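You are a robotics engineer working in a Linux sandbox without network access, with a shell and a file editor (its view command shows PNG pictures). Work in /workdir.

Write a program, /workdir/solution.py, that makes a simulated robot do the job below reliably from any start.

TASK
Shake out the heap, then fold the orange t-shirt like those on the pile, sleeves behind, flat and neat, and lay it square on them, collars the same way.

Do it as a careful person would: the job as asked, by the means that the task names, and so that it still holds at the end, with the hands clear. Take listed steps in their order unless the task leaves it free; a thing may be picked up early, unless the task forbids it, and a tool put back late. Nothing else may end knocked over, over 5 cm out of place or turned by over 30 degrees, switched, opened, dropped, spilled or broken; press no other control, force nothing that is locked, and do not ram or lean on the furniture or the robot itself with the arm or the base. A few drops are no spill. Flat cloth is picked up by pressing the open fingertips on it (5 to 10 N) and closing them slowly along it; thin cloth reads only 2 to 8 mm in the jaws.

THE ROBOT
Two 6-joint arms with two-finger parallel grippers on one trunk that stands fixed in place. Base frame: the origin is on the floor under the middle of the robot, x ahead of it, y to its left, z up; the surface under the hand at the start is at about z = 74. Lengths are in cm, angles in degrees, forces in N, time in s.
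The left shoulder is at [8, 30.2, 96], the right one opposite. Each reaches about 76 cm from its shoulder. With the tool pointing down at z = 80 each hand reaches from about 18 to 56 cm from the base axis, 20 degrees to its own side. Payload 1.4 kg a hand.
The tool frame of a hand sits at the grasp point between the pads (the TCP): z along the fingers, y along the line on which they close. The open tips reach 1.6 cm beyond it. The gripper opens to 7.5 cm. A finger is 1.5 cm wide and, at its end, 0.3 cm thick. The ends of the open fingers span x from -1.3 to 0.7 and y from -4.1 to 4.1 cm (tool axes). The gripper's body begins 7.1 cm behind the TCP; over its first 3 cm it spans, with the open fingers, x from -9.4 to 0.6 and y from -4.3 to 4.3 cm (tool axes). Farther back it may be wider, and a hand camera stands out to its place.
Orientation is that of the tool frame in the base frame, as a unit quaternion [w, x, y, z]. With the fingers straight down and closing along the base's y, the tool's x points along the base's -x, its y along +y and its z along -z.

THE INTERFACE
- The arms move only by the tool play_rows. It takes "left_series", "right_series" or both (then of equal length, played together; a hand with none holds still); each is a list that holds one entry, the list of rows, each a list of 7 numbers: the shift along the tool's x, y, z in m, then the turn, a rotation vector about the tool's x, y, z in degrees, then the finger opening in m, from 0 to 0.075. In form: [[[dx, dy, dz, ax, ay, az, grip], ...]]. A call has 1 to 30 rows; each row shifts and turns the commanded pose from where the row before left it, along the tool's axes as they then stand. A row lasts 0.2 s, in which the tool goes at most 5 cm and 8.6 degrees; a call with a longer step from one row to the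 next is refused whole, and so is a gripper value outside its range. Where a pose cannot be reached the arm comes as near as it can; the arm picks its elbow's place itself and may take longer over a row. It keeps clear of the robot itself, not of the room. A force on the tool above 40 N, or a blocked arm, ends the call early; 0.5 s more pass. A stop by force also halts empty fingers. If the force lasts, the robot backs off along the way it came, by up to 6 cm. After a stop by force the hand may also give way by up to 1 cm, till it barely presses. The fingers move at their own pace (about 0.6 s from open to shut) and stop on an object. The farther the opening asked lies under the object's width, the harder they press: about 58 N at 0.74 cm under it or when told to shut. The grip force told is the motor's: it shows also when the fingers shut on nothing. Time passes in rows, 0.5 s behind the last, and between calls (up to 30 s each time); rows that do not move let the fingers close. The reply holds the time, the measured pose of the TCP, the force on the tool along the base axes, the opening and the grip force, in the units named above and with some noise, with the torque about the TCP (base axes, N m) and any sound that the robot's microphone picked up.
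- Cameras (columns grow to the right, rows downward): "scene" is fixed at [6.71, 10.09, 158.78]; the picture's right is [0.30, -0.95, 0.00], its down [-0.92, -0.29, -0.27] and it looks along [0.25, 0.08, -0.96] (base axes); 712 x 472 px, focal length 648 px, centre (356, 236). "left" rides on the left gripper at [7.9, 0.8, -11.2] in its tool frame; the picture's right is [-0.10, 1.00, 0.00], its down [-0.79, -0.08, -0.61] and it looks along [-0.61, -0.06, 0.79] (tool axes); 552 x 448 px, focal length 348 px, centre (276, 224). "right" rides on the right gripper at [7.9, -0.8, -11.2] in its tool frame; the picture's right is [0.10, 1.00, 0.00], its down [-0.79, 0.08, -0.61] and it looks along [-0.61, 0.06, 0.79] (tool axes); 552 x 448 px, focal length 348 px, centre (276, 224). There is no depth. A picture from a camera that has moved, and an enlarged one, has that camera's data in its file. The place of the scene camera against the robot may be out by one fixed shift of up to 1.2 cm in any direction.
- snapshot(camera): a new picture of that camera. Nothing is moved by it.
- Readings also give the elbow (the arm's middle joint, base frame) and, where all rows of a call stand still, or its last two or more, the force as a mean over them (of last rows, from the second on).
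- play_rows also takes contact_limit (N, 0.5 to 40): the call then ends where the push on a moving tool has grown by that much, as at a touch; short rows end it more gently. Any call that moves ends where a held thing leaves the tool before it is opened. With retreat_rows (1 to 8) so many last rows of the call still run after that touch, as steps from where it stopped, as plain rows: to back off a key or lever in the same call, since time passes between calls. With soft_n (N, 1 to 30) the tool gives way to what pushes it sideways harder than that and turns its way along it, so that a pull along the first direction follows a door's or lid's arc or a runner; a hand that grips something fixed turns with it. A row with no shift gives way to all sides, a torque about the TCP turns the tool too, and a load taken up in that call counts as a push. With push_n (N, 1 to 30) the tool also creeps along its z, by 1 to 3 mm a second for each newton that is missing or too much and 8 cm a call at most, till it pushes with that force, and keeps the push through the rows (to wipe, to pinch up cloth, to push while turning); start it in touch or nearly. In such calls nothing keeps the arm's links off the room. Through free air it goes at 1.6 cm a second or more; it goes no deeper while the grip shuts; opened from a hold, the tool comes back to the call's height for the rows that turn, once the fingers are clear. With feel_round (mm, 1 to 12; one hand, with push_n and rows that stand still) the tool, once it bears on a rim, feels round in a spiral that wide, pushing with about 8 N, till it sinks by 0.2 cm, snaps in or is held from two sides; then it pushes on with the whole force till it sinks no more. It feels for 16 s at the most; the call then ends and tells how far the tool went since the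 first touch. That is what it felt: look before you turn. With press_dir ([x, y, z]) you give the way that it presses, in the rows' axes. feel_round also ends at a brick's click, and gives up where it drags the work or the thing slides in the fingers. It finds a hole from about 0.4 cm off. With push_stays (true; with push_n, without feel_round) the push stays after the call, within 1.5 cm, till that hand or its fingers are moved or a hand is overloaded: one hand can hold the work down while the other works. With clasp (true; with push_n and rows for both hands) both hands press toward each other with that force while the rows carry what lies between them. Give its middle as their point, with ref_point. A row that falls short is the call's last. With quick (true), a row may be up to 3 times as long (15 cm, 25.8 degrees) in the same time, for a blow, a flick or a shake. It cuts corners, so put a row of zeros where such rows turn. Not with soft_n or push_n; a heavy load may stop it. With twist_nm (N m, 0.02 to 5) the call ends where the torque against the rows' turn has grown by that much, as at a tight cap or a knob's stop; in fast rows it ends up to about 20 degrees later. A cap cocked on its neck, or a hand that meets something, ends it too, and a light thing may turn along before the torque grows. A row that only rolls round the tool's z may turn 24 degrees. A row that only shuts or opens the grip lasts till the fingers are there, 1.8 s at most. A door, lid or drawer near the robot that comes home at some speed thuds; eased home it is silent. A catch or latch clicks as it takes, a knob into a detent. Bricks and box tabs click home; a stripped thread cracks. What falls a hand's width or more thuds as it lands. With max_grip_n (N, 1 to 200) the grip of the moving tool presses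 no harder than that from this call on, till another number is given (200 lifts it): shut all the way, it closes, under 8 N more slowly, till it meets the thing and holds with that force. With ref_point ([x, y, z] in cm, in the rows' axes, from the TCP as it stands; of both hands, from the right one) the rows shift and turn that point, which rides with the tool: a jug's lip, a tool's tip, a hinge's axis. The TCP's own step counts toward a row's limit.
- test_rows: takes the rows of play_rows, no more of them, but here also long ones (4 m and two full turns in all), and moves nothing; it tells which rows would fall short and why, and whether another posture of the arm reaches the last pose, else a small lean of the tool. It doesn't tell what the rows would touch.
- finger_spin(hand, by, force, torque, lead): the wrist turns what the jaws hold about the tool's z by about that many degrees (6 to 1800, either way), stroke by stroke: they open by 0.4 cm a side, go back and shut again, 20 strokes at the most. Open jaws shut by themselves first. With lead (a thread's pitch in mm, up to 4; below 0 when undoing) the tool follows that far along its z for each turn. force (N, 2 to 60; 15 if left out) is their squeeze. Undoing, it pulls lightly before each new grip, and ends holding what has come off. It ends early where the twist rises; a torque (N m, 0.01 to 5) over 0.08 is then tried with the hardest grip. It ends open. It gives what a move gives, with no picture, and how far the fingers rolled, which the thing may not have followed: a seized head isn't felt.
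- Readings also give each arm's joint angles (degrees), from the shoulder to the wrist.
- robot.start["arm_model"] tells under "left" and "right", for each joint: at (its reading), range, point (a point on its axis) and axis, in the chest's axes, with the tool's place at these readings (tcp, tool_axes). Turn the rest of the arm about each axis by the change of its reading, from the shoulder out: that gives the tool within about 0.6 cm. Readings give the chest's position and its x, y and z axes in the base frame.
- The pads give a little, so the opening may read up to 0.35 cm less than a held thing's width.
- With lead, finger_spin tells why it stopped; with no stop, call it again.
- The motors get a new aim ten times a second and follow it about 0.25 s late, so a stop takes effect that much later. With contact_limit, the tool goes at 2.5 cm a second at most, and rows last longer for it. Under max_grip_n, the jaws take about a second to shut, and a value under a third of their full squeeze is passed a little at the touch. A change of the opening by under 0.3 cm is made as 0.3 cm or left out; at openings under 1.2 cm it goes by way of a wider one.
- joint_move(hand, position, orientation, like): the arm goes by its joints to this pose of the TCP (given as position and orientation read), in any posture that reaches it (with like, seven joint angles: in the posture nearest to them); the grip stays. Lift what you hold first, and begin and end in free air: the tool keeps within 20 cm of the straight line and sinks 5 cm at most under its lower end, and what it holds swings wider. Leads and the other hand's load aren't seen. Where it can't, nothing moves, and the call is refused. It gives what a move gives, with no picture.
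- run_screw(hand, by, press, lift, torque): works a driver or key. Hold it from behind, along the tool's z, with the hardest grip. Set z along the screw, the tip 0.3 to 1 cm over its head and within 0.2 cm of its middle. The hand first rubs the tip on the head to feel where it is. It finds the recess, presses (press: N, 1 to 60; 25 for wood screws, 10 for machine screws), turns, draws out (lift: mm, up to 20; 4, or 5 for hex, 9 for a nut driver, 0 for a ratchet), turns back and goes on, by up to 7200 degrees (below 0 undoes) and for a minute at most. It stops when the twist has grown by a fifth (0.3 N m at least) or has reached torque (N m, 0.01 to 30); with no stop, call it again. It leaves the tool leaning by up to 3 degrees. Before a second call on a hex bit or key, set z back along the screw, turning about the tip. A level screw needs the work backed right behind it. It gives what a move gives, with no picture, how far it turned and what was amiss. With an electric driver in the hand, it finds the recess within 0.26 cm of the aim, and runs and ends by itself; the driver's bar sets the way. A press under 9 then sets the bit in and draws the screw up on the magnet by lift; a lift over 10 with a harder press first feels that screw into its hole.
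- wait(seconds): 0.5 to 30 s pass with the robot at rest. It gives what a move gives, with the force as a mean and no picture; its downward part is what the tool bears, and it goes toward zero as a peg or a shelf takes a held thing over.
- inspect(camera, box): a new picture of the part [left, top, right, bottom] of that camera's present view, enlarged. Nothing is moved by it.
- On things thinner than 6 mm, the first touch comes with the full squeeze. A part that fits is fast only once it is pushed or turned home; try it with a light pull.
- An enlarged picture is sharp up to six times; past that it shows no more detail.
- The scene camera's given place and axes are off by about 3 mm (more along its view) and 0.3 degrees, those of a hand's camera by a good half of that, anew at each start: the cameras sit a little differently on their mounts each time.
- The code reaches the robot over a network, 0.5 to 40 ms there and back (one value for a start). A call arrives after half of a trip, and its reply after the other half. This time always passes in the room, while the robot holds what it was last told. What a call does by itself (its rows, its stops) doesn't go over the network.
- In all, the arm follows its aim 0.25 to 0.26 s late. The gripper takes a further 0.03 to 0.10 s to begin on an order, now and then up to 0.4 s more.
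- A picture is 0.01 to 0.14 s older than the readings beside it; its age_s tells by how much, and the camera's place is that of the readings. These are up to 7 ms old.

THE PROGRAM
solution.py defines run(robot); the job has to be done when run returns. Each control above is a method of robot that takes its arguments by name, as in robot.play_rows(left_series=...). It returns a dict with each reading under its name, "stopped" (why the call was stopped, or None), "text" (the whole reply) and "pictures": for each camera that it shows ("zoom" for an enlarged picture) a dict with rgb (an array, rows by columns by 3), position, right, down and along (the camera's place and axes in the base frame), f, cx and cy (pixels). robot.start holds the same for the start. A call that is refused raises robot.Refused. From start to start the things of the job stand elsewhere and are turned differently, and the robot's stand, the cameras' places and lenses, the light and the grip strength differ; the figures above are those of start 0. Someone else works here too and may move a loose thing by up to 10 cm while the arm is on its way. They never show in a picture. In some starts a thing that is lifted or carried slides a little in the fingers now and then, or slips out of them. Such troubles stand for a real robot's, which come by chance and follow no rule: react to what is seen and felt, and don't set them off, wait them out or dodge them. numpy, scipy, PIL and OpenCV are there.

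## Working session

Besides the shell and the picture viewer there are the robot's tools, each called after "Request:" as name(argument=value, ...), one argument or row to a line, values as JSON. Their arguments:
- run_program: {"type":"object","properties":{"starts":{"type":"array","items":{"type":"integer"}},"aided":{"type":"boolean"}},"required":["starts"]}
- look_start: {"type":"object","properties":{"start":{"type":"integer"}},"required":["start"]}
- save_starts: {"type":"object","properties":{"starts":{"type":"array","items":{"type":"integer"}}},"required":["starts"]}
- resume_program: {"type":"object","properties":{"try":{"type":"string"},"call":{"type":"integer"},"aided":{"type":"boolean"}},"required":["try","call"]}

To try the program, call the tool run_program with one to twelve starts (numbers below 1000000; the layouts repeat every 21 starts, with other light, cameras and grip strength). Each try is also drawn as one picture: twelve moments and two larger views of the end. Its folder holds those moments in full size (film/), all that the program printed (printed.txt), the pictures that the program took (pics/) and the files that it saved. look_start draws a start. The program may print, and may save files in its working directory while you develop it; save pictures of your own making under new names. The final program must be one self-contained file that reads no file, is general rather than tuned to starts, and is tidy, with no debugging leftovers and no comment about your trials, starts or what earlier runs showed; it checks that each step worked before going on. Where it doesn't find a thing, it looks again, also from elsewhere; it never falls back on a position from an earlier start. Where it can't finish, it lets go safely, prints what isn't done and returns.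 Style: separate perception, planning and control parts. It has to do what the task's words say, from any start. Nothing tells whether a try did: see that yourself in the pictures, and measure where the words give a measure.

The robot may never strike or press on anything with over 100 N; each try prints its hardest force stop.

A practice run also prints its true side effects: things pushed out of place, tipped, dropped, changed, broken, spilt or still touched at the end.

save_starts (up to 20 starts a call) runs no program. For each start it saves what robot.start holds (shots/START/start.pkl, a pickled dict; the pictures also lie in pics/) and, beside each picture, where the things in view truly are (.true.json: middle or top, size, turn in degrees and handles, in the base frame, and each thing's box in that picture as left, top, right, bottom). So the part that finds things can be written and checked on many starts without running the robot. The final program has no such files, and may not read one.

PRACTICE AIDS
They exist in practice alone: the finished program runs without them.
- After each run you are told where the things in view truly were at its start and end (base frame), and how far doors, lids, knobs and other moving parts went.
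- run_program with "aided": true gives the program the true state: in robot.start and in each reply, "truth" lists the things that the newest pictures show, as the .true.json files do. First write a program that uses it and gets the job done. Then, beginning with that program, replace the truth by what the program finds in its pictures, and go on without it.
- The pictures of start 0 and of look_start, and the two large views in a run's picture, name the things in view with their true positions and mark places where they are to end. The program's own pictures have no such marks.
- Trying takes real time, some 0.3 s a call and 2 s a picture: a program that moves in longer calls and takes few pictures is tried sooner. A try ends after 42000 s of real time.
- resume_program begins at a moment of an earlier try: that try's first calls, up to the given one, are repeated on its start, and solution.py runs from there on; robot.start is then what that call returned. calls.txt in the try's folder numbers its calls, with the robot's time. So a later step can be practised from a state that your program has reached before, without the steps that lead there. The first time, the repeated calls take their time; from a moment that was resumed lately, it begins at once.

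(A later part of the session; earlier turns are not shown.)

```bash
cd /workdir && cat src/d_planning.py src/c_shirt.py
```

```text
# ------------------------------------------------------------------ planning

OPEN = 0.075
PUSH_HEIGHT = TABLE + 0.2
SLIDING_RADIUS = 20.0
PINCH_REACH = 57.5
HAND_CAMERA = {side: (vec(7.9, 0.8 * sign, -11.2), np.array([[-0.1 * sign, 1, 0], [-0.79, -0.08 * sign, -0.61],
                                                             [-0.61, -0.06 * sign, 0.79]])) for side, sign in SIGN.items()}
SHUT_TIP = np.array([[x, y, TIP] for x in (0.7, -1.3) for y in (0.3, -0.3)])
FINGER_FLANKS = np.array([[x, y, -3.0] for x in (0.7, -2.3) for y in (1.8, -1.8)])

Pinch = namedtuple("Pinch", "spot deeper closing slack yaw height", defaults=(90.0, None, TABLE))
Pinch.__doc__ = "Where to pinch, the shift for a second try, the line to close along and its leeway, and the tool's preferred yaw."


class Path:
    """A way for one hand, built piece by piece; the n-th pieces of two hands' paths are played together."""

    PARTS = np.linspace(0, 1, 17)[1:, None]

    def __init__(self, side, point, frame, grip):
        self.side = side
        self.points, self.frames, self.grips, self.rows = point[None], frame[None], vec(grip), vec(0)

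    @property
    def end(self):
        return self.points[-1]

    def _extend(self, points, frames, grip, rows):
        count = len(self.PARTS)
        self.points, self.frames = np.concatenate([self.points, points]), np.concatenate([self.frames, frames])
        self.grips = np.append(self.grips, np.full(count, self.grips[-1] if grip is None else grip))
        self.rows = np.append(self.rows, np.full(count, rows / count))
        return self

    def line(self, point, frame=None, grip=None, rows=0, fit=True):
        """Go straight, in at least this many rows; with fit, the tool is turned where the arm's limits call for it."""
        start, point = self.frames[-1], np.asarray(point, float)
        frame = start if frame is None else frame
        spin = Rotation.from_matrix(start.T @ (fit_frame(self.side, point, frame) if fit else frame)).as_rotvec()
        points = self.end + self.PARTS * (point - self.end)
        frames = start @ Rotation.from_rotvec(self.PARTS * spin).as_matrix()
        return self._extend(points, fit_frames(self.side, points, frames) if fit else frames, grip, rows)

    def swing(self, point, frame, grip=None):
        """Go by turning each joint evenly, no lower than the lower end."""
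        first, _ = solve_arm(self.side, self.end, self.frames[-1])
        last, _ = solve_arm(self.side, point, fit_frame(self.side, point, frame))
        chain, frames = arm_chain(self.side, first + self.PARTS * (last - first))
        points = chain[:, -1] + (1 - self.PARTS) * (self.end - arm_chain(self.side, first)[0][-1])
        points[:, 2] = np.maximum(points[:, 2], min(self.end[2], point[2]))
        return self._extend(points, fit_frames(self.side, points, frames), grip, 0)

    def rise(self, height, fit=False):
        return self.line(self.end + max(0, height - self.end[2]) * UP, fit=fit)

    def stay(self, rows, grip=None):
        """Hold still; while the fingers move the hand creeps up, as rows at rest would wait for them."""
        return self.line(self.end + (0 if grip is None else 0.15 * rows) * UP, None, grip, rows, False)


def sample_paths(paths, speed, turn_rate):
    """Cut paths into rows of at most this length and turn: for each hand a list of (point, frame, grip)."""
    effort = np.zeros(max(len(path.points) for path in paths))
    for path in paths:
        steps = np.max([norm(np.diff(path.points, axis=0)) / speed, path.rows[1:],
                        angle_between(path.frames[1:], path.frames[:-1]) / turn_rate], 0)
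        effort[1:len(steps) + 1] = np.maximum(effort[1:len(steps) + 1], steps)
    clock = np.cumsum(effort + 1e-6)
    ticks = np.linspace(clock[0], clock[-1], max(1, int(np.ceil(clock[-1] - 0.02))) + 1)[1:]
    poses = {}
    for path in paths:
        index = np.minimum(np.interp(ticks, clock, np.arange(len(clock))), len(path.points) - 1)
        low = np.minimum(index.astype(int), len(path.points) - 2)
        part = (index - low)[:, None]
        spin = Rotation.from_matrix(np.swapaxes(path.frames[low], 1, 2) @ path.frames[low + 1]).as_rotvec()
        poses[path.side] = list(zip(path.points[low] + part * (path.points[low + 1] - path.points[low]),
                                    path.frames[low] @ Rotation.from_rotvec(part * spin).as_matrix(),
                                    path.grips[np.round(index).astype(int)]))
    return poses


def leaning(side, point):
    """The most upright tool frame that reaches a point."""
    tilt = np.arange(-25, 125, 2.5)
    frames = tool_frame(heading_of(side, point), 90 - tilt)
    short = np.maximum(2 - margins(side, np.tile(point, (len(tilt), 1)), frames).min(-1), 0)
    return frames[(np.abs(tilt) + 30 * short).argmin()]


def parked(side):
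    """A pose that leaves the scene camera's view of the table free."""
    point = at_height(shoulder(side)[:2] + 26 * towards(62 * SIGN[side]), 100)
    return point, leaning(side, point)


def way(side, *points):
    """Poses for one hand through these points, its tool as upright as it can be."""
    return {side: [(point, leaning(side, point)) for point in points]}


class Ridge(namedtuple("Ridge", "half twists", defaults=((0.0, 0.0),))):
    """The line of cloth between the hands: half its length, and each tool's yaw against the way that it faces."""

    def wider(self, by):
        return self._replace(half=self.half + by / 2)

    def options(self, side, point, heading, tilt, before):
        """Poses at a point, tilted forward about this far, in which the hand is clear of the cloth that hangs from it."""
        forward, outward, twist = (grid.ravel() for grid in np.meshgrid(np.arange(-60, 131, 5), np.arange(-48, 49, 8), (-20, 0, 20)))
        frames = turn(1, -forward) @ turn(0, SIGN[side] * outward) @ tool_frame(self.twists[SIDES.index(side)] + twist, 90)
        hull = np.delete(HAND_HULL, (1, 2), 0)
        u, v, z = np.moveaxis(in_tool(np.zeros(3), frames, hull[:, :3]), -1, 0)
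        fouling = 0.7 - (np.sqrt(u ** 2 + np.maximum(SIGN[side] * v, 0) ** 2 + np.maximum(z, 0) ** 2) - hull[:, 3]).min(-1)
        frames = turn(2, heading) @ frames
        points = point - TIP * (frames[:, :, 2] + UP)
        cost = (np.hypot(forward - tilt, outward) + 0.2 * np.maximum(outward - 8, 0) + 0.6 * np.abs(twist) + 10 * np.maximum(fouling, 0)
                + 30 * np.maximum(2 - margins(side, points, frames).min(-1), 0))
        if before:
            cost += 0.01 * angle_between(frames, before[-1][1]) ** 2
        best = cost.argsort()[:30]
        return points[best], frames[best], cost[best]

    def way(self, place, steps):
        """Poses for both hands through steps (u, height[, forward tilt[, turn[, v]]]) along a place's axis."""
        poses = {side: [] for side in SIDES}
        for step in steps:
            u, height, tilt, angle, v = (*step, 0.0, 0.0, 0.0)[:5]
            line = place.moved(u, v, angle)
            chosen, _ = apart({side: self.options(side, at_height(line.spot(0, sign * self.half), height), line.heading, tilt, poses[side])
                               for side, sign in SIGN.items()})
            for side in SIDES:
                poses[side].append(chosen[side])
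        return poses

    def within_reach(self, place, steps):
        """The first of these steps that both arms reach with ease, else the last."""
        return next((step for step in steps if all(margins(side, *poses[0]).min() > 1 for side, poses in self.way(place, [step]).items())),
                    steps[-1])


def apart(options, lifted=()):
    """The cheapest pair of the hands' (points, frames, costs) that keeps the arms apart, also with some hands lifted; and their gap."""
    (left, left_frames, left_cost), (right, right_frames, right_cost) = options[LEFT], options[RIGHT]
    gap = np.min([clearance((left[:, None] + lift * (LEFT in lifted) * UP, left_frames[:, None]),
                            (right[None] + lift * (RIGHT in lifted) * UP, right_frames[None])) for lift in {0, 8 * bool(lifted)}], 0)
    cost = left_cost[:, None] + right_cost + 30 * np.maximum(0, 3.5 - gap)
    i, j = np.unravel_index(cost.argmin(), cost.shape)
    return {LEFT: (left[i], left_frames[i]), RIGHT: (right[j], right_frames[j])}, gap[i, j]


def viewpoint(side, spots, wanted, other):
    """The pose from which the hand's camera sees most of these spots, above all the wanted ones, steeply and without glare."""
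    weights = 1 / len(spots) + 1.5 * wanted / (wanted.sum() + 2)
    radius, swing, height, tilt, twist = (grid.ravel() for grid in np.meshgrid(
        np.arange(22, 50, 5), np.arange(-45, 46, 11.25), (97, 103, 109), (-8, 0, 10, 20, 30), np.arange(-100, 101, 25)))
    heading = heading_of(side, np.average(spots, 0, weights)) + swing
    points = shoulder(side) * vec(1, 1, 0) + np.column_stack([(radius * towards(heading)).T, height])
    frames = turn(2, heading) @ turn(1, -tilt) @ tool_frame(twist, 90)
    good = reachable(side, points, frames)
    points, frames, twist = points[good], frames[good], twist[good]
    mount, axes = HAND_CAMERA[side]
    rays = at_height(spots, TABLE + 2) - in_tool(points, frames, mount[None])
    right, down, along = np.moveaxis(rays @ frames @ axes.T, -1, 0)
    right, down = np.abs(right) / np.maximum(along, 0.1), down / np.maximum(along, 0.1)
    free = (right < 0.7) & (down > -0.56) & (down < 0.28) & (right > 0.08 + 0.6 * (down + 0.17))
    score = np.average(free * ramp(-unit(rays)[..., 2], 0.5, 0.8) * (1 - 0.6 * glare(rays)), 1, weights) - 0.0005 * np.abs(twist)
    best = score.argsort()[::-1][:200]
    poses = {side: (points[best], frames[best]), OTHER[side]: other[:2]}
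    best = best[(clearance(poses[LEFT], poses[RIGHT]) > 5).argmax()]
    return points[best], frames[best]


def pressed(side, point, frame):
    """The pose to command for the fingertips to press on cloth; near the shoulder, friction adds more to the push."""
    return braced(side, point, frame, -np.interp(radius_of(side, point), (25, 40), (4.5, 7))[..., None] * UP)


def pinch_options(side, pinch, pile):
    """Poses with the open fingertips pressed down round the spot, and what each costs; the best come first."""
    heading = heading_of(side, pinch.spot)
    yaw, pitch = (grid.ravel() for grid in np.meshgrid(heading + np.arange(-115, 116, 10), np.arange(45, 121, 7.5)))
    twist = np.abs(wrap(2 * (yaw - pinch.closing - 90)) / 2)
    frames = tool_frame(yaw, pitch)
    points = at_height(pinch.spot, pinch.height) - TIP * frames[:, :, 2]
    good = (reachable(side, points - UP, frames) & reachable(side, points + 5 * UP, frames) & (twist <= pinch.slack + 20)
            & (plate_gap(*pressed(side, points, frames)) > 0.9))
    hull, radius = in_tool(points, frames, HAND_HULL[:, :3]), HAND_HULL[:, 3]
    on_pile = np.clip(np.minimum(radius - pile.outside(hull, FOLDED_SIZE), radius + PILE_TOP - hull[..., 2]), 0, 4).max(-1)
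    cost = (twist * min(1, 30 / pinch.slack) + 4 * np.maximum(twist - pinch.slack - 5, 0) + 0.6 * np.abs(pitch - 90)
            + 0.1 * np.abs(wrap(yaw - heading)) + 8 * on_pile)
    if pinch.yaw is not None:
        cost += np.maximum(0, np.abs(wrap(yaw - pinch.yaw)) - 20)
    best = [k for k in cost.argsort() if good[k]][:60]
    if not best or radius_of(side, pinch.spot) > PINCH_REACH + 3:
        raise Trouble("the cloth lies out of reach")
    return points[best], frames[best], cost[best]


def plan_pinches(pinches, resting, pile):
    """Poses for one or two pinches at once that keep the arms apart; a hand without one stays at its resting pose."""
    options = {side: pinch_options(side, pinches[side], pile) if side in pinches
               else (resting[side][0][None], resting[side][1][None], vec(0)) for side in SIDES}
    chosen, gap = apart(options, pinches)
    if gap < 1:
        raise Trouble("the arms would meet")
    return {side: chosen[side] for side in pinches}


def next_sleeve(drape):
    """The hand that should now move on to the sleeve of its side, as the other has a good hold; None if neither should."""
    costs = {}
    for side, tip in SLEEVE_TIPS.items():
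        kept = drape.held[OTHER[side]]
        cost = min(norm(kept - SLEEVE_TIPS[OTHER[side]]), *(15 + 0.2 * norm(kept - end) for end in HEM_ENDS.values()))
        if cost < 24 and norm(kept - tip) > 20 and drape.spot(tip)[0] < 56 and drape.lies_free(tip):
            costs[side] = cost
    return min(costs, key=costs.get, default=None)


def shift_for_pinch(side, spot, pile):
    """How far to the left a spot has to be moved to lie within the hand's reach and clear of the pile."""
    shifts = np.arange(-20.0, 13)
    spots = spot + shifts[:, None] * (0, 1)
    lack = np.maximum(radius_of(side, spots) - PINCH_REACH + 3.5, 7 - pile.outside(spots, BOARD_SIZE))
    return shifts[(np.abs(shifts) + 5 * np.maximum(lack, 0)).argmin()]


def after_push(origin, heading, push):
    """Where pushes (place on the edge, inward normal and travel, in the pile's axes) take a pile that slides evenly."""
    spot, normal, travel = push[..., :2], push[..., 2:4], push[..., 4]
    lever = spot[..., 0] * normal[..., 1] - spot[..., 1] * normal[..., 0]
    shift = travel / (1 + (lever / SLIDING_RADIUS) ** 2)
    angle = np.degrees(shift * lever / SLIDING_RADIUS ** 2)
    return origin + (shift * np.sinc(angle / 360))[..., None] * turned(normal, heading + angle / 2), heading + angle


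def push_cost(origin, heading, push, bench):
    """How awkward these pushes are for the right arm; while the shirt is on the bench, also those that will undo them."""
    cost = 3 + 0.08 * push[..., 4]
    for part in (0, 1):
        centre, angle = after_push(origin, heading, push * (1, 1, 1, 1, part))
        for back in (0, 1) if bench else (0,):
            normal = turned(push[..., 2:4], angle) * (1 - 2 * back)
            spot = centre + turned(push[..., :2] + back * BOARD_SIZE * push[..., 2:4], angle) - 4 * (part == back) * normal
            outward = (unit(spot - shoulder(RIGHT)[:2]) * normal).sum(-1)
            radius = radius_of(RIGHT, spot)
            nearest = 21 + 4 * np.maximum(normal[..., 0], 0) ** 2  # the hand leans back from the way that it pushes
            excess = np.max([radius - np.interp(outward, (-0.8, -0.1), (54, 61)), 19 - radius, 2 * (nearest - spot[..., 0])], 0)
            if bench and not back:
                excess = np.maximum(excess, -2 * bench.moved(18).outside(spot, (46, 78)))
            cost = cost + 0.5 * np.maximum(excess, 0) ** 2
    return cost


def lay_strain(origin, heading, bench):
    """How far the arms would have to overreach to lay the shirt on a pile at these places, or it would shove the shirt."""
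    def spot(u, v):
        return origin + turned(vec(u, v), heading)

    near_right = spot(-17, -14.3)
    shove = np.max([np.min(((33, 27) + bench.local(spot(u, BOARD_SIZE[1] / 2)) * (-1, 1)), -1) for u in range(-19, 20, 6)], 0)
    excess = np.stack([radius_of(LEFT, near_right) - np.interp(heading, (-35, -10), (61.5, 59.5)), 24 - near_right[..., 0],
< truncated 73 characters >T, spot(-17, 18)) - 53, shove])
    return (np.maximum(excess, 0) ** 2).sum(0) / 3


def plan_push(pile, misfit, bench, stuck):
    """The first of up to three pushes, unlike those that got stuck, that lower the misfit most cheaply; None if none pays."""
    pushes = np.array([[*((BOARD_SIZE / 2 - 4) * part * np.abs(normal[::-1]) - BOARD_SIZE / 2 * normal), *normal, travel]
                       for normal in np.array([(1, 0), (-1, 0), (0, 1), (0, -1)]) for part in np.linspace(-1, 1, 9)
                       for travel in (3.5, *range(5, 36, 2))])
    for push in stuck:
        pushes = pushes[norm(pushes[:, :2] - push[:2]) > 5]
    origin, heading, spent, first = pile.origin[None], vec(pile.heading), vec(0), None
    least, best = misfit(origin, heading)[0], None
    for _ in range(3):
        spent = (spent[:, None] + push_cost(origin[:, None], heading[:, None], pushes, bench)).ravel()
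        origin, heading = after_push(origin[:, None], heading[:, None], pushes)
        origin, heading = origin.reshape(-1, 2), heading.ravel()
        first = np.arange(len(pushes)) if first is None else np.repeat(first, len(pushes))
        left_over = misfit(origin, heading)
        if (spent + left_over).min() < least:
            least, best = (spent + left_over).min(), pushes[first[(spent + left_over).argmin()]]
        keep = (spent + 0.5 * np.sqrt(left_over)).argsort()[:150]
        origin, heading, spent, first = origin[keep], heading[keep], spent[keep], first[keep]
    return best


def push_poses(pile, push):
    """Steadily turning poses in which the shut fingertips lead along a push, low on the board's edge."""
    yaw, ahead, across = (grid.ravel() for grid in np.meshgrid(np.arange(-180, 180, 10), *[np.arange(-48, 49, 6)] * 2))
    frames = turn(1, ahead) @ turn(0, across) @ tool_frame(yaw, 90)
    lean = np.degrees(np.arccos(-frames[:, 2, 2]))
    corners, flanks = (in_tool(np.zeros(3), frames, outline) for outline in (SHUT_TIP, FINGER_FLANKS))
    total, steps = None, []
    for part in np.linspace(0, 1, 2 + int(push[4] / 4)):
        place = Place(*after_push(pile.origin, pile.heading, push * (1, 1, 1, 1, part)))
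        inward = at_height(push[2:4] @ place.axes, 0)
        lead = np.exp(6 * corners @ inward)
        touch = (corners * lead[..., None]).sum(1) / lead.sum(1)[:, None]
        below = touch[:, 2] - corners[..., 2].min(1)
        points = at_height(place.spot(*push[:2]), PUSH_HEIGHT) - touch + below[:, None] * UP
        room = np.min([margins(RIGHT, points + 2 * inward, frames).min(-1),
                       *(margins(RIGHT, points - 4 * inward + lift * UP, frames)[:, :-1].min(-1) + 2 for lift in (-4, 5))], 0)
        cost = (0.1 * lean + 10 * below + 15 * np.maximum((flanks @ inward).max(-1) - touch @ inward + 0.6, 0)
                + 6 * np.maximum(3 - room, 0))
        keep = cost.argsort()[:300]
        cost, before = cost[keep], None
        if steps:
            ways = total + 0.04 * angle_between(frames[keep][:, None], steps[-1][1]) ** 2
            cost, before = cost + ways.min(1), ways.argmin(1)
        total = cost
        steps.append((points[keep], frames[keep], inward, before))
    note("push cost", total.min() / len(steps))
    if total.min() > 28 * len(steps):
        raise Trouble("the hand cannot get at the board there")
    k, chosen = total.argmin(), []
    for points, frames, inward, before in steps[::-1]:
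        chosen.insert(0, (points[k], frames[k], inward))
        k = before[k] if before is not None else k
    return chosen
HALO = 0.3  # how far an outline lies outside the cloth's true edge
# The flat shirt's corners, as (distance from the hem, distance to the left of its middle).
HALF_SHIRT = np.array([(0, 0), (0, 23.2), (40, 23.2), (40.5, 26), (54, 33.5), (61.5, 22), (67, 8), (65.5, 0)], float)
SHIRT = np.vstack([HALF_SHIRT, HALF_SHIRT[-2::-1] * (1, -1)])
HEM_ENDS, SLEEVE_TIPS = ({side: HALF_SHIRT[corner] * (1, SIGN[side]) for side in SIDES} for corner in (1, 4))
LIKELY_HOLDS = np.array([*HEM_ENDS.values(), *SLEEVE_TIPS.values(), *SHIRT[6:9]])


def near_edge(views):
    """How far ahead the table begins in front of the robot."""
    points = at_height(np.stack(np.mgrid[8:32:0.5, -8:44:2], -1), TABLE)
    cloth, wood, grey = sum(view.evidence(points) for view in views)
    return np.median(points[np.cumsum(cloth + wood - grey, 0).argmin(0), 0, 0])


def find_dot(views, near, height):
    """The middle of the pale disc that is printed on the shirt's chest, from the first view that shows it near this spot."""
    offsets = np.stack(np.mgrid[-32:33, -32:33], -1) * 0.5
    points, radius = at_height(near + offsets, height), norm(offsets[22:-22, 22:-22])
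    core, whole, ring = (np.float32(part / part.sum()) for part in (radius < 2.4, radius < 3, (radius > 3.5) & (radius < 4.8)))
    for view in views:
        blue, cloth, free = (view.sample(image, points) for image in (np.log(view.rgb[..., 2] + 14), view.cloth, view.free))
        inside, round_it = (cv2.filter2D(blue * free, -1, part) / (cv2.filter2D(free, -1, part) + 1e-3) for part in (core, ring))
        score = ((inside - round_it) * (cv2.filter2D(cloth, -1, ring) > 0.4) * (cv2.filter2D(free, -1, core) > 0.6)
                 * (view.steepness(points) > 0.45) * (norm(offsets) < 11))
        note("dot", score.max(), points.reshape(-1, 3)[score.argmax()])
        if score.max() > 0.55 and cv2.filter2D(free, -1, whole).flat[score.argmax()] > 0.88:
            return points[score > 0.85 * score.max()].mean(0)[:2]
    return None


def knit_heading(view, near, height):
    """The way in which the knit's ribs, and so the shirt's length, run round a place; None if they don't show."""
    offsets = np.stack(np.mgrid[-60:61, -60:61], -1) * 0.2
    points = at_height(near.origin + offsets, height)
    weight = (cv2.erode(view.sample(view.cloth, points), np.ones((5, 5))) > 0.6) * ramp(norm(offsets), 12, 6)
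    shade = view.sample(view.shade, points)
    spectrum = np.abs(np.fft.fft2(np.clip(shade - blur(shade, 4), -0.04, 0.04) * weight, (1024, 1024)))
    headings = near.heading + np.arange(-25, 25.1, 0.5)
    waves = towards(headings + 90)[..., None] / np.arange(1.1, 1.45, 0.02) * 0.2 * 1024
    strength = spectrum[tuple(waves.round().astype(int))].max(1)
    note("knit", headings[strength.argmax()], strength.max() / (np.median(strength) + 1e-9))
    return headings[strength.argmax()] if strength.max() > 4 * np.median(strength) else None


def straight_line(along, across):
    """Offset and slant of the line that most of these points follow, and how far they stray from it."""
    fit = least_squares(lambda p: across - p[0] - p[1] * along, (np.median(across), 0.0), loss="cauchy", f_scale=0.5)
    return fit.x[0], np.degrees(np.arctan(fit.x[1])), np.percentile(np.abs(fit.fun), 85)


class Outline:
    """The patch that the loose shirt covers, seen from above at some height."""

    def __init__(self, views, pile, height=TABLE + 0.6):
        points, self.views = at_height(GRID, height), views
        cloth, wood, grey = sum(view.evidence(points) * (view.off_pile(points, pile, FOLDED_SIZE + 2.5, BOARD_TOP, PILE_TOP) > 0)
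                                for view in views)
        mask = np.uint8((cloth + wood > 0.15) & (blur(cloth - wood - 0.3 * grey, 0.3 / CELL) > 0))
        mask = cv2.morphologyEx(cv2.morphologyEx(mask, cv2.MORPH_OPEN, disc(0.75)), cv2.MORPH_CLOSE, disc(0.75))
        labels, count = ndimage.label(mask)
        sizes = np.bincount(labels[(GRID[..., 0] > 16) & (GRID[..., 0] < 75)], minlength=count + 1)[1:]
        if not count or sizes.max() * CELL ** 2 < 40:
            raise Trouble("the shirt is not in sight")
        mask = ndimage.binary_fill_holes(labels == sizes.argmax() + 1)
        rim = tuple(max(cv2.findContours(np.uint8(mask), cv2.RETR_EXTERNAL, cv2.CHAIN_APPROX_NONE)[0], key=len)[:, 0].T[::-1])
        self.spots, self.rim, self.votes = GRID[mask], GRID[rim], (cloth - wood) / (cloth + wood + 0.1)
        self.by_table = cv2.dilate(np.uint8((wood > 0.15) & ~mask), disc(1.5))[rim] > 0

    def inward(self, spot, radius=6.0):
        """The direction in which the cloth lies from a spot on its rim."""
        return unit(self.spots[norm(self.spots - spot) < radius].mean(0) - spot)

    def tip(self, direction, near=None):
        """The point of the cloth that juts out farthest in a direction; with near, within a hand's breadth of that."""
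        rim = self.rim if near is None else self.rim[norm(self.rim - near) < 9]
        if not len(rim):
            raise Trouble("a corner of the shirt is not where it was put")
        reach = rim @ direction
        front = rim[reach > reach.max() - 0.4]
        return front[norm(front - np.median(front, 0)).argmin()]

    def hem(self):
        """The two ends, left one first, of a straight edge of the hem's length that faces the robot, or None."""
        front = self.rim[self.rim[:, 0] < self.rim[:, 0].min() + 24]
        best, least = None, 1.0
        for slant in range(-30, 31, 5):
            place = Place(vec(0, 0), slant)
            u, v = place.local(front).T
            near = u < u.min() + 9
            left, right = (front[near][(SIGN[side] * 0.8 * v - u)[near].argmax()] for side in SIDES)
            place, width = Place((left + right) / 2, bearing(left - right) - 90), norm(left - right)
            u, v = place.local(self.spots).T
            edge = np.array([u[np.abs(v - part * width) < 1].min(initial=9) for part in np.linspace(-0.45, 0.45, 15)])
            body = np.mean([np.ptp(v[np.abs(u - depth) < 0.5]) if (np.abs(u - depth) < 0.5).any() else 0 for depth in (5, 10)])
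            misfit = max(abs(width - 44) / 7, np.abs(edge).max() / 4.5, abs(body - width) / 8, abs(place.heading) / 25)
            if misfit < least:
                best, least = (left, right), misfit
        note("hem", best, least)
        return best

    def ends(self, place, lines):
        """Where the cloth begins and ends along a place's axis, on lines at these distances to its left."""
        u, v = place.local(self.spots).T
        strips = [u[np.abs(v - line) < 0.5] for line in lines]
        if not all(len(strip) for strip in strips):
            raise Trouble("the shirt does not lie where it was put")
        return np.array([(strip.min() + HALO, strip.max() - HALO) for strip in strips]).T

    def sides(self, place, lines):
        """The cloth's right and left edges on lines across a place's axis."""
        return self.ends(place.moved(angle=90), -np.asarray(lines))

    def body(self, place):
        """For a shirt spread out from this place: its frame at the middle of the hem, and its width if it lies flat."""
        lines = np.arange(5.0, 33)
        for _ in range(2):
            right, left = self.sides(place, lines)
            offset, slant, _ = straight_line(lines, (left + right) / 2)
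            place = place.moved(0, offset, slant)
        hem = self.ends(place, np.linspace(-18, 18, 13))[0]
        right, left = self.sides(place, lines)
        width = np.median((left - right)[-9:])
        note("body", place, width, np.percentile(left - right, 15), np.round(hem, 1), np.round(right[::3], 1), np.round(left[::3], 1))
        flat = -2.6 < width - HEM_WIDTH < 6 and np.percentile(left - right, 15) > HEM_WIDTH - 5 and np.ptp(np.sort(hem)[2:-2]) < 4.5
        return place.moved(np.median(hem), np.median((left + right)[-9:]) / 2), width if flat else None

    def top_half(self, place):
        """For a shirt folded across: its frame, from the fold toward the collar, its length, and its right and left edges."""
        lines = np.linspace(-18, 18, 19)
        offset, slant, stray = straight_line(lines, self.ends(place, lines)[0])
        place = place.moved(offset, 0, -slant)
        right, left = np.median(self.sides(place, np.arange(2.0, 6)), 1)
        far = self.ends(place, lines)[1]
        note("top", place, stray, right, left, np.round(far, 1))
        return place, far[3:-3].max(), right, left


def shirt_rim(step):
    """Points all round the flat shirt, about this far apart."""
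    return np.vstack([np.linspace(a, b, max(1, round(norm(b - a) / step)), endpoint=False) for a, b in zip(SHIRT, SHIRT[1:])])


def draped(points, left, right):
    """Where points of the shirt hang (up, left) from the middle between two that are held, and in which of the two layers."""
    along, offsets = unit(left - right), points - (left + right) / 2
    across, depth = (offsets * along).sum(-1), offsets[..., 1] * along[..., 0] - offsets[..., 0] * along[..., 1]
    beyond = np.maximum(np.abs(across) - norm(left - right) / 2, 0)
    return np.stack([-np.hypot(depth, 0.8 * beyond), across - 0.6 * np.sign(across) * beyond], -1), depth > 0


class Drape:
    """Which two points of its rim the shirt hung from, doubled, before it was laid down with its ridge heading for top.

    The shirt's left is taken to be the side that the left hand holds.
    """

    def __init__(self, outline, top, span):
        cells = GRID[::4, ::4]
        votes = outline.votes[::4, ::4] * (np.abs(cells[..., 0] - 38.5) < 21)
        behind, holds = np.cumsum(votes[::-1], 0)[::-1], shirt_rim(4)
        left, right = holds[np.array(np.nonzero((holds[:, 1:] >= 0) & (np.abs(norm(holds[:, None] - holds) - span - 5) < 9)))]
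        rims = np.round(draped(shirt_rim(0.7), left[:, None], right[:, None])[0]).astype(int)
        fronts = np.zeros((len(left), 101), int)
        np.minimum.at(fronts, (np.arange(len(left))[:, None], rims[..., 1] + 50), rims[..., 0])
        shifts = np.stack(np.mgrid[-14:13, -6:7:2], -1).reshape(-1, 2)
        x, y = np.round(top - cells[0, 0] + shifts).astype(int).T[..., None]
        covered = behind[np.clip(x + fronts[:, None], 0, len(behind) - 1), np.clip(y + np.arange(-50, 51), 0, behind.shape[1] - 1)]
        odd = 0.5 * (norm(left - right) - span - 3) ** 2 + 3 * sum(norm(hold[:, None] - LIKELY_HOLDS).min(1) for hold in (left, right))
        score = covered.sum(-1) - odd[:, None] - shifts ** 2 @ (0.6, 1.0)
        best, shift = np.unravel_index(score.argmax(), score.shape)
        self.held, self.top = {LEFT: left[best], RIGHT: right[best]}, top + shifts[shift]
        self.by_shoulders = min(left[best, 0], right[best, 0]) > 36 and right[best, 1] < 0 < left[best, 1]
        note("drape", left[best], right[best], shifts[shift], self.by_shoulders)

    def spot(self, points):
        """Where these points of the shirt lie on the table."""
        return self.top + draped(points, *self.held.values())[0]

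    def lies_free(self, point):
        """Whether a point of the shirt lies well clear of the other layer."""
        rim = shirt_rim(1)
        other = self.spot(rim[draped(rim, *self.held.values())[1] != draped(point, *self.held.values())[1]])
        return len(other) < 3 or cv2.pointPolygonTest(cv2.convexHull(np.float32(other)), self.spot(point).tolist(), True) < -3
```

```bash
cd /workdir && cat src/b_kinematics.py src/c_perception.py; cat build.py dev/t_all.py dev/ed.py dev/dry.sh
```

```text
# ------------------------------------------------------------------ kinematics

TIP = 1.6
JOINT_RANGE = np.array([[-148, 173], [-88, 118], [2, 175], [-88, 88], [2, 178], [-118, 118]], float)
JOINT_GIVE = vec(0.72, 0.75, 0.7, 2.8, 4.5, 5.0)  # degrees per N m
JOINT_DRAG = vec(0.2, 1.0, 0.8, 0.7, 0.5, 0.5)  # degrees lost to friction
UPPER_ARM, FOREARM, WRIST_LINK = 26.4, np.hypot(24.5, 6.0), 7.4
FOREARM_BEND = np.degrees(np.arctan2(6.0, 24.5))
WRIST_TO_TCP = vec(4.4, 0.0, 16.63)
LEVEL_TOOL = np.array([[0, 0, 1], [0, 1, 0], [-1, 0, 0]], float)
# Balls (x, y, z, radius in the tool frame) that stand for the hand against fixed things and against the other arm.
HAND_HULL = np.array([[7.9, 0, -11.2, 3.2], [0, 3.8, 1, 1], [0, -3.8, 1, 1], [-1, 3.8, -7, 1.8], [-1, -3.8, -7, 1.8],
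                      [-8, 3.5, -8, 1.8], [-8, -3.5, -8, 1.8], [-4.4, 0, -14, 3.8]])
HAND_BALLS = np.array([[9, 0, -12.5, 1], [0, 5, -0.8, 1], [0, -5, -0.8, 1], [-0.5, 5, -7.6, 1], [-0.5, -5, -7.6, 1],
                       [-9.7, 3.9, -6.1, 1.1], [-9.7, -3.9, -6.1, 1.1], [-4.4, 0, -11, 2], [-4.4, 0, -16, 3.4],
                       [3, 0, -11, 0.5]])
ARM_RADII = np.concatenate([HAND_BALLS[:, 3], [3.5, 6.2, 5, 4, 3.5, 5.1, 5, 5, 5, 5]])


def tool_frame(yaw, pitch, roll=0.0):
    """Tool axes as columns; a pitch of 90 points the fingers straight down."""
    return turn(2, yaw) @ turn(1, pitch) @ LEVEL_TOOL @ turn(2, roll)


def yaw_of(frame):
    return bearing(frame[..., :2, 1]) - 90


def shoulder(side):
    return vec(6.0, 30.0 * SIGN[side], 96.0)


def heading_of(side, point):
    return bearing(np.asarray(point)[..., :2] - shoulder(side)[:2])


def radius_of(side, point):
    return norm(np.asarray(point)[..., :2] - shoulder(side)[:2])


def in_tool(point, frame, offsets):
    return point[..., None, :] + offsets @ np.swapaxes(frame, -1, -2)


def arm_chain(side, q):
    """Shoulder, elbow, wrist, hand and TCP positions and the tool frame for joint angles q."""
    s = -SIGN[side]
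    yaw = turn(2, s * q[..., 0])
    root = shoulder(side) + yaw @ vec(2, 0, 0)
    elbow = root + yaw @ turn(1, q[..., 1]) @ vec(0, 0, UPPER_ARM)
    wrist = elbow + yaw @ turn(1, q[..., 1] + q[..., 2] - 90) @ vec(24.5, 0, 6)
    link = yaw @ turn(1, q[..., 1] + q[..., 2] + q[..., 3] - 90)
    hand = wrist + link @ vec(WRIST_LINK, 0, 0)
    frame = link @ turn(2, -s * (q[..., 4] - 90)) @ turn(0, s * q[..., 5]) @ LEVEL_TOOL
    return np.stack([root, elbow, wrist, hand, hand + frame @ WRIST_TO_TCP], -2), frame


def solve_arm(side, point, frame):
    """Joint angles for a tool pose, and how much farther the arm could stretch."""
    s = -SIGN[side]
    hand = point - frame @ WRIST_TO_TCP - shoulder(side)
    yaw = bearing(hand)
    m = turn(2, -yaw) @ frame @ LEVEL_TOOL.T
    pitch = np.degrees(np.arctan2(-m[..., 2, 0], m[..., 0, 0]))
    swing = np.degrees(np.arcsin(np.clip(m[..., 1, 0], -1, 1)))
    m = turn(2, -swing) @ turn(1, -pitch) @ m
    roll = np.degrees(np.arctan2(m[..., 2, 1], m[..., 1, 1]))
    out = norm(hand[..., :2]) - 2 - WRIST_LINK * np.cos(np.radians(pitch))
    high = hand[..., 2] + WRIST_LINK * np.sin(np.radians(pitch))
    span = np.maximum(np.hypot(out, high), 1e-6)

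    def corner(a, b, opposite):
        return np.degrees(np.arccos(np.clip((a ** 2 + b ** 2 - opposite ** 2) / (2 * a * b), -1, 1)))

    q2 = np.degrees(np.arctan2(out, high)) - corner(UPPER_ARM, span, FOREARM)
    q3 = 180 - corner(UPPER_ARM, FOREARM, span) + FOREARM_BEND
    q = np.stack([s * yaw, q2, q3, wrap(pitch - (q2 + q3 - 90)), 90 - s * swing, s * roll], -1)
    return q, UPPER_ARM + FOREARM - span


def plate_gap(point, frame):
    """Gap between the hand and the plate that carries the arms."""
    beyond = np.abs(in_tool(point, frame, HAND_HULL[:, :3]) - vec(0, 0, 80.5)) - vec(16.5, 45, 2.5)
    return (norm(np.maximum(beyond, 0)) + np.minimum(beyond.max(-1), 0) - HAND_HULL[:, 3]).min(-1)


def margins(side, point, frame):
    """Room left at each joint limit and to the robot's own body and the table; negative where there is none."""
    q, slack = solve_arm(side, point, frame)
    hull, radius = in_tool(point, frame, HAND_HULL[:, :3]), HAND_HULL[:, 3]
    off = hull - shoulder(side)
    off[..., 2] = np.maximum(off[..., 2] - 2, 0)
    post = norm(off) - radius - 6.5
    chain, _ = arm_chain(side, q)
    root, bone = chain[..., :1, :], chain[..., 1:2, :] - chain[..., :1, :]
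    along = np.clip(((hull - root) * bone).sum(-1, keepdims=True) / UPPER_ARM ** 2, 0, 1)
    upper = norm(hull - root - along * bone) - radius - 4.5
    table = (hull[..., 2] - radius - TABLE)[..., [0, 3, 4, 5, 6, 7]] + vec(0.8, 0, 0, 0, 0, 0)
    gaps = np.stack([slack - 0.2, plate_gap(point, frame), post.min(-1), upper.min(-1), table.min(-1) + 0.2], -1) - 0.5
    return np.concatenate([np.minimum(q - JOINT_RANGE[:, 0], JOINT_RANGE[:, 1] - q) - 4, 3 * gaps], -1)


def reachable(side, point, frame):
    return margins(side, point, frame).min(-1) > -0.5


def fit_frames(side, points, frames):
    """Turn each frame as little as it takes to make its point reachable."""
    nudges = np.stack([turn(axis, 1.0) for axis in range(3)])
    for _ in range(30):
        now = margins(side, points, frames)
        short = np.maximum(-now, 0)
        if short.max() < 0.2:
            break
        slope = margins(side, points[:, None], nudges @ frames[:, None]) - now[:, None]
        slope = np.clip(slope, -4, 4) * (short > 0)[:, None]
        step = np.linalg.solve(slope @ np.swapaxes(slope, 1, 2) + 0.01 * np.eye(3), slope @ short[..., None])[..., 0]
        step *= np.minimum(1, 8 / np.maximum(norm(step), 1e-9))[:, None]
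        frames = Rotation.from_rotvec(step, degrees=True).as_matrix() @ frames
    return frames


def fit_frame(side, point, frame):
    return fit_frames(side, np.asarray(point, float)[None], frame[None])[0]


def arm_balls(side, point, frame):
    q, _ = solve_arm(side, point, frame)
    chain, _ = arm_chain(side, q)
    root, elbow, wrist = (chain[..., k:k + 1, :] for k in range(3))
    link = turn(2, -SIGN[side] * q[..., 0]) @ turn(1, q[..., 1] + q[..., 2] + q[..., 3] - 90)
    part = np.linspace(0, 1, 5)[:, None]
    return np.concatenate([in_tool(point, frame, HAND_BALLS[:, :3]), wrist + (link @ vec(7.9, 0, 6.7))[..., None, :],
                           elbow + part * (wrist - elbow), root + part[:4] * (elbow - root)], -2)


def clearance(left, right):
    """Gap between the two arms, each given as (TCP, frame)."""
    a, b = arm_balls(LEFT, *left), arm_balls(RIGHT, *right)
    return (norm(a[..., :, None, :] - b[..., None, :, :]) - ARM_RADII[:, None] - ARM_RADII).min((-1, -2))


def braced(side, point, frame, push):
    """The pose to command so that the soft arm rests at (point, frame) while its tool pushes with that force."""
    q, _ = solve_arm(side, point, frame)
    moved = arm_chain(side, q[..., None, :] + 0.01 * np.eye(6))[0][..., -1, :] - arm_chain(side, q)[0][..., -1:, :]
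    torque = (moved @ push[..., None])[..., 0] / np.radians(1.0)
    chain, frame = arm_chain(side, q + JOINT_GIVE * torque + JOINT_DRAG * np.tanh(torque / 0.2))
    return chain[..., -1, :], frame
# ------------------------------------------------------------------ perception

CELL = 0.25
GRID = np.stack(np.meshgrid(np.arange(0, 105, CELL), np.arange(-100, 70, CELL), indexing="ij"), -1)
WORK_AREA = np.stack(np.mgrid[27:80, -55:48], -1).astype(float)
USUAL_WOOD = vec(0.26, 0.42)
ORANGE_WEIGHTS = [(30.0, 58.5, -3.0), (-15.0, 24.0, 39.5), (-0.7, -9.1, 0.6)]  # at dark, middling and bright green values
FINGER_OUTLINE = np.array([[0.9, -0.2, 2.1], [0.9, 0.7, 2.1], [-1.4, -0.2, 2.1], [-1.4, 0.7, 2.1],
                           [0.9, -0.2, -7.5], [0.9, 3.0, -7.5], [0.9, 2.9, -4.0], [-3.0, 2.9, -4.0]])
PALM_OUTLINE = np.array([[x, y, z] for x in (-6.0, 1.2) for y in (-5.3, 5.3) for z in (-6.9, -10.0)])


def blur(image, sigma):
    return cv2.GaussianBlur(image.astype(np.float32), (0, 0), sigma)


def ramp(value, low, high):
    return np.clip((value - low) / (high - low), 0, 1)


def disc(radius):
    size = 2 * int(round(radius / CELL)) + 1
    return cv2.getStructuringElement(cv2.MORPH_ELLIPSE, (size, size))


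def glare(rays):
    """How much a ray's slant toward the light behind the table may wash colours out (0 to 1)."""
    return ramp(rays[..., 0] / np.maximum(-rays[..., 2], 1e-6), 0.3, 0.75)


class View:
    """One picture with its camera, and for each pixel how much it looks like cloth, wood or neither."""

    def __init__(self, picture, hand=None, wood_colour=None):
        self.origin = vec(*picture["position"])
        self.axes = np.array([picture["right"], picture["down"], picture["along"]], float)
        self.focal, self.centre = picture["f"], vec(picture["cx"], picture["cy"]) - 0.5
        self.hand = hand
        self.rgb = blur(np.asarray(picture["rgb"]), 0.9)
        self.free = np.ones(self.rgb.shape[:2], np.float32)
        if hand is not None:
            self._hide_gripper(*hand)
        red, green, blue = np.moveaxis(np.log(self.rgb + 14), -1, 0)
        self.shade, self.tint = green, np.stack([red - green, green - blue], -1)
        self.wood_colour = self._find_wood_colour() if wood_colour is None else wood_colour
        self._classify(USUAL_WOOD if self.wood_colour is None else self.wood_colour)

    def _hide_gripper(self, point, frame, gap):
        fingers = [(FINGER_OUTLINE + vec(0, gap / 2, 0)) * vec(1, sign, 1) for sign in (1, -1)]
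        for outline in fingers + [PALM_OUTLINE]:
            pixels = np.clip(self.project(in_tool(point, frame, outline)), -2e4, 2e4)
            cv2.fillConvexPoly(self.free, cv2.convexHull(pixels.astype(np.int32)), 0)

    def _find_wood_colour(self):
        """The table's tint under this camera's cast: the least red of the warm colours in the work area."""
        points = at_height(WORK_AREA, TABLE)
        rgb, tint = self.sample(self.rgb, points), self.sample(self.tint, points)
        tint = tint[(self.sample(self.free, points) > 0.9) & (self.steepness(points) > 0.6) & (rgb[..., 0] < 235)
                    & (rgb[..., 1] > 50) & (tint[..., 0] > 0.11) & (tint[..., 1] > 0.22)]
        if len(tint) < 200:
            return None
        return np.median(tint[tint[:, 0] < np.percentile(tint[:, 0], 20) + 0.1], 0)

    def _classify(self, wood_colour):
        """In the shade cloth is redder than wood; in bright light, where the red burns out, it is the yellower of the two."""
        red, green = self.rgb[..., 0], self.rgb[..., 1]
        reddish, yellowish = np.moveaxis(self.tint - wood_colour.astype(np.float32), -1, 0)
        self.burnt = ramp(red, 225, 248)
        warm = ramp(np.minimum(reddish + 0.3 * self.burnt + 0.14, yellowish + 0.24), -0.03, 0.03)
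        legible = self.free * ramp(red, 25, 45) * ramp(green, 240, 195)
        by_red, by_yellow, bias = (np.float32(np.interp(green, (40, 140, 200), weights)) for weights in ORANGE_WEIGHTS)
        orange = by_red * reddish + by_yellow * yellowish + bias + 8 * float((wood_colour - USUAL_WOOD).sum())
        bright, grain = ramp(green, 135, 175), self._grain(legible * warm)

        def usual(chosen, prior, count):
            return np.median(np.append(orange[chosen & (legible * warm > 0.5)], np.full(count, prior)))

        levels = [np.clip(usual((orange > 2) & (bright < 0.5), 5, 2000) / 2 - 3, -0.6, 2)]
        for band in (np.abs(green - middle) < 15 for middle in (170, 200)):
            smooth, striped = band & (grain < -0.25) & (orange > 1), band & (grain > 0.1) & (orange < 4)
            levels.append(np.clip((usual(smooth, 4, 300) + usual(striped, -4, 300)) / 2, 0, 5))
        orange = ramp(orange - np.float32(np.interp(green, (135, 170, 195), levels)) - (1 + 6 * bright) * grain, -1.5, 1.5)
        self.cloth, self.wood, self.grey = legible * warm * orange, legible * warm * (1 - orange), legible * (1 - warm)

    def _grain(self, warm):
        """For each pixel whether stripes run along the table's length round it: above 0 on wood, below 0 on smooth cloth."""
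        points, cell = at_height(GRID[::2, ::2], TABLE), 2 * CELL
        weight = (self.sample(warm, points) > 0.3) * (self.steepness(points) > 0.45)
        blue = self.sample(np.log(blur(self.rgb[..., 2], 1.0) + 14), points)

        def mean(values, radius):
            return blur(values * weight, radius / cell) / (blur(weight, radius / cell) + 1e-4)

        across, along = np.square(np.gradient(mean(blue, 0.5) - mean(blue, 1.3)))
        grain = np.maximum(mean((across - along) / np.maximum(across + along, 0.012 ** 2) - 0.35, 2.5), -0.35)
        corners = np.float32([[0, 0], [1, 0], [1, 1], [0, 1]]) * 40 + (160, 120)
        local = (points[corners[:, 1].astype(int), corners[:, 0].astype(int)] - self.origin) @ self.axes.T
        mapping = cv2.getPerspectiveTransform(np.float32(corners), np.float32(self.centre + self.focal * local[:, :2] / local[:, 2:]))
        return cv2.warpPerspective(np.float32(grain), mapping, self.free.shape[::-1])

    def burnt_box(self):
        """The part of the picture in which the work area is overexposed, if there is much of it."""
        points = at_height(WORK_AREA, TABLE)
        burnt = (self.sample(self.free * (self.rgb[..., 1] > 190) * self.burnt, points) > 0.5) & (self.steepness(points) > 0.65)
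        if burnt.sum() < 250:
            return None
        low, high = np.percentile(self.project(points[burnt]), [1, 99], axis=0)
        size = vec(*self.free.shape[::-1])
        half = np.maximum((high - low) / 2 + 10, size / 6)
        return [int(edge) for edge in np.clip([(low + high) / 2 - half, (low + high) / 2 + half], 0, size).ravel()]

    def moved(self, spin, shift):
        """This hand's view, had the hand been turned about its TCP and shifted that much."""
        view, spin = copy(self), Rotation.from_rotvec(spin, degrees=True).as_matrix()
        view.axes, view.origin = self.axes @ spin.T, self.hand[0] + at_height(shift, 0) + spin @ (self.origin - self.hand[0])
        return view

    def project(self, points):
        local = (points - self.origin) @ self.axes.T
        return self.centre + self.focal * local[..., :2] / np.maximum(local[..., 2:], 0.1)

    def sample(self, image, points):
        """The image's values at a 2-D array of points; 0 outside the picture."""
        pixels = self.project(points).astype(np.float32)
        return cv2.remap(image.astype(np.float32, copy=False), pixels, None, cv2.INTER_LINEAR)

    def through(self, points, height):
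        """Where the rays to these points cross another height."""
        rays = points - self.origin
        return self.origin + rays * ((height - self.origin[2]) / rays[..., 2:])

    def steepness(self, points):
        return -unit(points - self.origin)[..., 2]

    def evidence(self, points):
        """Cloth, wood and grey at a 2-D array of points, each weighted by how far this view can be trusted there."""
        trust = ramp(self.steepness(points), 0.5, 0.75) * (1.0 if self.hand is None else 0.4)
        pale = trust * (1 - 0.8 * glare(points - self.origin))
        return np.array([trust * self.sample(self.cloth, points), pale * self.sample(self.wood, points),
                         pale * self.sample(self.grey, points)])

    def off_pile(self, points, pile, size, low, high):
        """How far the rays to these points pass by a block on the pile's place."""
        return np.min([pile.outside(self.through(points, height), size) for height in np.linspace(low, high, 3)], 0)


def hand_error(view, references, centre, reach):
    """The turn and the shift of a hand that make its view of the cloth's edges round a spot agree with other views."""
    cell = 0.3 + reach / 100
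    steps = np.arange(-reach, reach, cell)
    points = at_height(centre + np.stack(np.meshgrid(steps, steps, indexing="ij"), -1), TABLE + 0.4)
    cloth, wood, _ = sum(reference.evidence(points) for reference in references)
    target, known = (cloth - wood) / (cloth + wood + 0.01), ramp(cloth + wood, 0.1, 0.3) * ramp(view.steepness(points), 0.4, 0.55)
    colours = np.dstack([view.cloth, view.wood])

    def misfit(p, softness):
        cloth, wood = np.moveaxis(view.moved(p[:3], p[3:]).sample(colours, points), -1, 0)
        return np.append(blur(known * (cloth - wood - target * (cloth + wood)), softness / cell)[::2, ::2], p * (0.5, 0.5, 0.5, 1.1, 1.1))

    def slopes(p, softness):
        return np.stack([misfit(p + step, softness) - misfit(p - step, softness) for step in 0.15 * np.eye(5)], 1) / 0.3

    p = np.zeros(5)
    for softness in (1.8, 0.7):
        for _ in range(4):
            errors, slope = misfit(p, softness), slopes(p, softness)
            weights = np.append(1 / np.hypot(1, errors[:-5] / 0.4), np.ones(5))
            p = p - np.linalg.solve(slope.T * weights @ slope, slope.T * weights @ errors)
    return p[:3], p[3:]


def pile_misfit(samples, pile, softness):
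    """How badly a pile at this place explains the sampled colours."""
    total = 0.0
    for view, points, cloth, wood, grey in samples:
        shirts = ramp(view.off_pile(points, pile, FOLDED_SIZE + 0.2, BOARD_TOP + 0.7, PILE_TOP - 0.6), softness, -softness)
        rim = ramp(view.off_pile(points, pile, BOARD_SIZE, TABLE, BOARD_TOP), softness, -softness) * (1 - shirts)
        total += shirts @ (wood - cloth) + rim @ (wood - 0.5 * grey)
    return total


def cloth_vote(views, points):
    """From 1 where the views agree on cloth to -1 where they agree on wood; 0 where neither is seen."""
    cloth, wood, _ = sum(view.evidence(points) for view in views)
    return (cloth - wood) / (cloth + wood + 0.05)


def unseen(views, spots):
    """Which of these spots on the table show neither cloth nor wood."""
    return sum(view.evidence(at_height(spots, TABLE + 1)[None])[:2, 0].sum(0) for view in views) < 0.15


def pile_candidates(views, guess):
    """The best rough place for a rectangle of the pile's size: near the guess, or else anywhere, with the best one across it."""
    points = at_height(GRID[::4, ::4], PILE_TOP - 1)
    score = cloth_vote(views, points).astype(np.float32)
    near = norm(points[..., :2] - guess.origin) < 16 if guess else True
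    offsets = np.stack(np.mgrid[-30:31, -30:31], -1)
    found = []
    for heading in guess.heading + np.arange(-36, 37, 6) if guess else range(-90, 90, 6):
        gap = Place(vec(0, 0), heading).outside(offsets, FOLDED_SIZE)
        match = near * cv2.filter2D(score, -1, (gap < -0.5) - 0.4 * ((gap > 1) & (gap < 5)), borderType=cv2.BORDER_CONSTANT)
        found.append((match.max(), Place(points.reshape(-1, 3)[match.argmax(), :2], heading)))
    best = max(found, key=lambda item: item[0])[1]
    across = [item for item in found if abs(wrap(2 * (item[1].heading - best.heading))) > 130]
    return [best, guess or max(across, key=lambda item: item[0])[1]]


def fit_pile(views, pile):
    """Refine the pile's place."""
    for reach, softness, stride in ((8, 2.0, 4), (4.5, 0.5, 2)):
        points = at_height(GRID[::stride, ::stride], PILE_TOP - 2)
        points = points[np.abs(pile.outside(points, FOLDED_SIZE + 2)) < reach][None]
        samples = []
        for view in views:
            colours = view.evidence(points)[:, 0]
            seen = colours.sum(0) > 0.02
            samples.append((view, points[0, seen], *colours[:, seen]))
        simplex = softness * np.vstack([np.zeros(3), np.diag([1.0, 1.0, 3.0])])
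        fit = minimize(lambda p: pile_misfit(samples, pile.moved(*p), softness) + 0.02 * p @ p, np.zeros(3),
                       method="Nelder-Mead", options={"initial_simplex": simplex, "xatol": 0.05, "fatol": 0.5})
        pile = pile.moved(*fit.x)
    return pile


def overhang(views, pile):
    """How far cloth sticks out beside the pile, in views that are taken from one place."""
    points = at_height(pile.origin + np.stack(np.mgrid[-28:28:0.5, -24:24:0.5], -1) @ pile.axes, PILE_TOP + 1)
    cloth, wood, grey = sum(view.evidence(points) for view in views)
    labels, _ = ndimage.label(ndimage.binary_opening((cloth > wood + grey) & (cloth > 0.1), np.ones((3, 3))))
    attached = (labels > 0) & np.isin(labels, labels[pile.outside(points, FOLDED_SIZE) < -3])
    return views[0].off_pile(points, pile, FOLDED_SIZE, PILE_TOP - 2, PILE_TOP + 4)[attached].max(initial=0)


def lettering(views, pile):
    """How much the tint varies where the pile's print would be."""
    points = at_height([[pile.spot(u, v) for v in np.arange(-7, 7, 0.3)] for u in np.arange(-11, -4, 0.3)], PILE_TOP)
    spreads, weights = [], []
    for view in views:
        seen = view.sample(view.cloth + view.wood, points) > 0.5
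        spreads.append(np.abs(np.diff(view.sample(view.tint[..., 0], points)[::3], axis=0))[seen[:-3:3] & seen[3::3]].sum())
        weights.append(seen.sum() / 3)
    return sum(spreads) / (sum(weights) + 1)


def find_pile(views, guess, search):
    """The pile's place, heading toward its collars, and how much of its rim was seen to fit (0 to 1)."""
    points = GRID[::2, ::2]
    fits = []
    for start in pile_candidates(views, guess) if search else [guess]:
        pile = fit_pile(views, start)
        rim = at_height(points[np.abs(pile.outside(points, FOLDED_SIZE) + 2.5) < 1], PILE_TOP)
        round_it = at_height(points[np.abs(pile.outside(points, BOARD_SIZE) - 3) < 1], TABLE)
        fits.append(((cloth_vote(views, rim[None]) > 0).mean() * (cloth_vote(views, round_it[None]) < -0.2).mean() ** 0.5, pile))
    quality, pile = max(fits, key=lambda fit: fit[0])
    if guess is None:
        note("lettering", 100 * lettering(views, pile), 100 * lettering(views, pile.moved(angle=180)))
        pile = pile.moved(angle=180 * (lettering(views, pile.moved(angle=180)) > 1.5 * lettering(views, pile)))
    return Place(pile.origin, wrap(pile.heading)), quality
"""python3 build.py [dev TAIL | final] -> solution.py ; always writes dev/sol.py (with dev notes) for offline use"""
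import glob,sys,re
src='\n\n'.join(open(f).read() for f in sorted(glob.glob('/workdir/src/*.py')))
open('/workdir/dev/sol.py','w').write(src+'\n\ndef note(*a): pass\n')
if sys.argv[1:2]==['final']:
    out='\n'.join(l for l in src.split('\n') if not l.strip().startswith('note('))
    assert 'note(' not in out; compile(out,'s','exec'); open('/workdir/solution.py','w').write(out)
elif sys.argv[1:2]==['dev']:
    open('/workdir/solution.py','w').write(src+'\n\n'+open('/workdir/dev/hooks.py').read()+''.join('\n\n'+open(f).read() for f in sys.argv[2:]))
TIME_ALLOWED = 650.0
_le = Job.lay_error
def _lay_error(self):
    e = _le(self); tr(self, None, tag='laid'); return e
Job.lay_error = _lay_error
_cp = Job.check_packet
def _check(self, slack):
    self.arms.park(); tr(self, None, tag='free'); _cp(self, slack)
Job.check_packet = _check
_pat = Arms.pat
def _pat2(self, *a):
    tr(_D['job'], None, cams=('right',), tag='prepat'); _pat(self, *a)
Arms.pat = _pat2
_Job = Job
def go(robot):
    global Job
    job = make_job(robot); _D['limit'] = TIME_ALLOWED + 300
    Job = lambda robot: job
    _run(robot); tr(job, None, tag='end')
def sub(p,a,b):
    p=p if '/' in p else '/workdir/src/'+p
    s=open(p).read(); assert s.count(a)==1,(p,a,s.count(a)); open(p,'w').write(s.replace(a,b))
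#!/bin/bash
mkdir -p /workdir/tmp/dry; cd /workdir/tmp/dry; rm -f log.txt; python3 /workdir/dev/mock.py "$@" 2>&1 | tail -8; grep -A12 CRASH log.txt; grep -E "WARN|TROUBLE" log.txt | head -12; grep ' t=' log.txt | tail -1 | cut -c1-60
```

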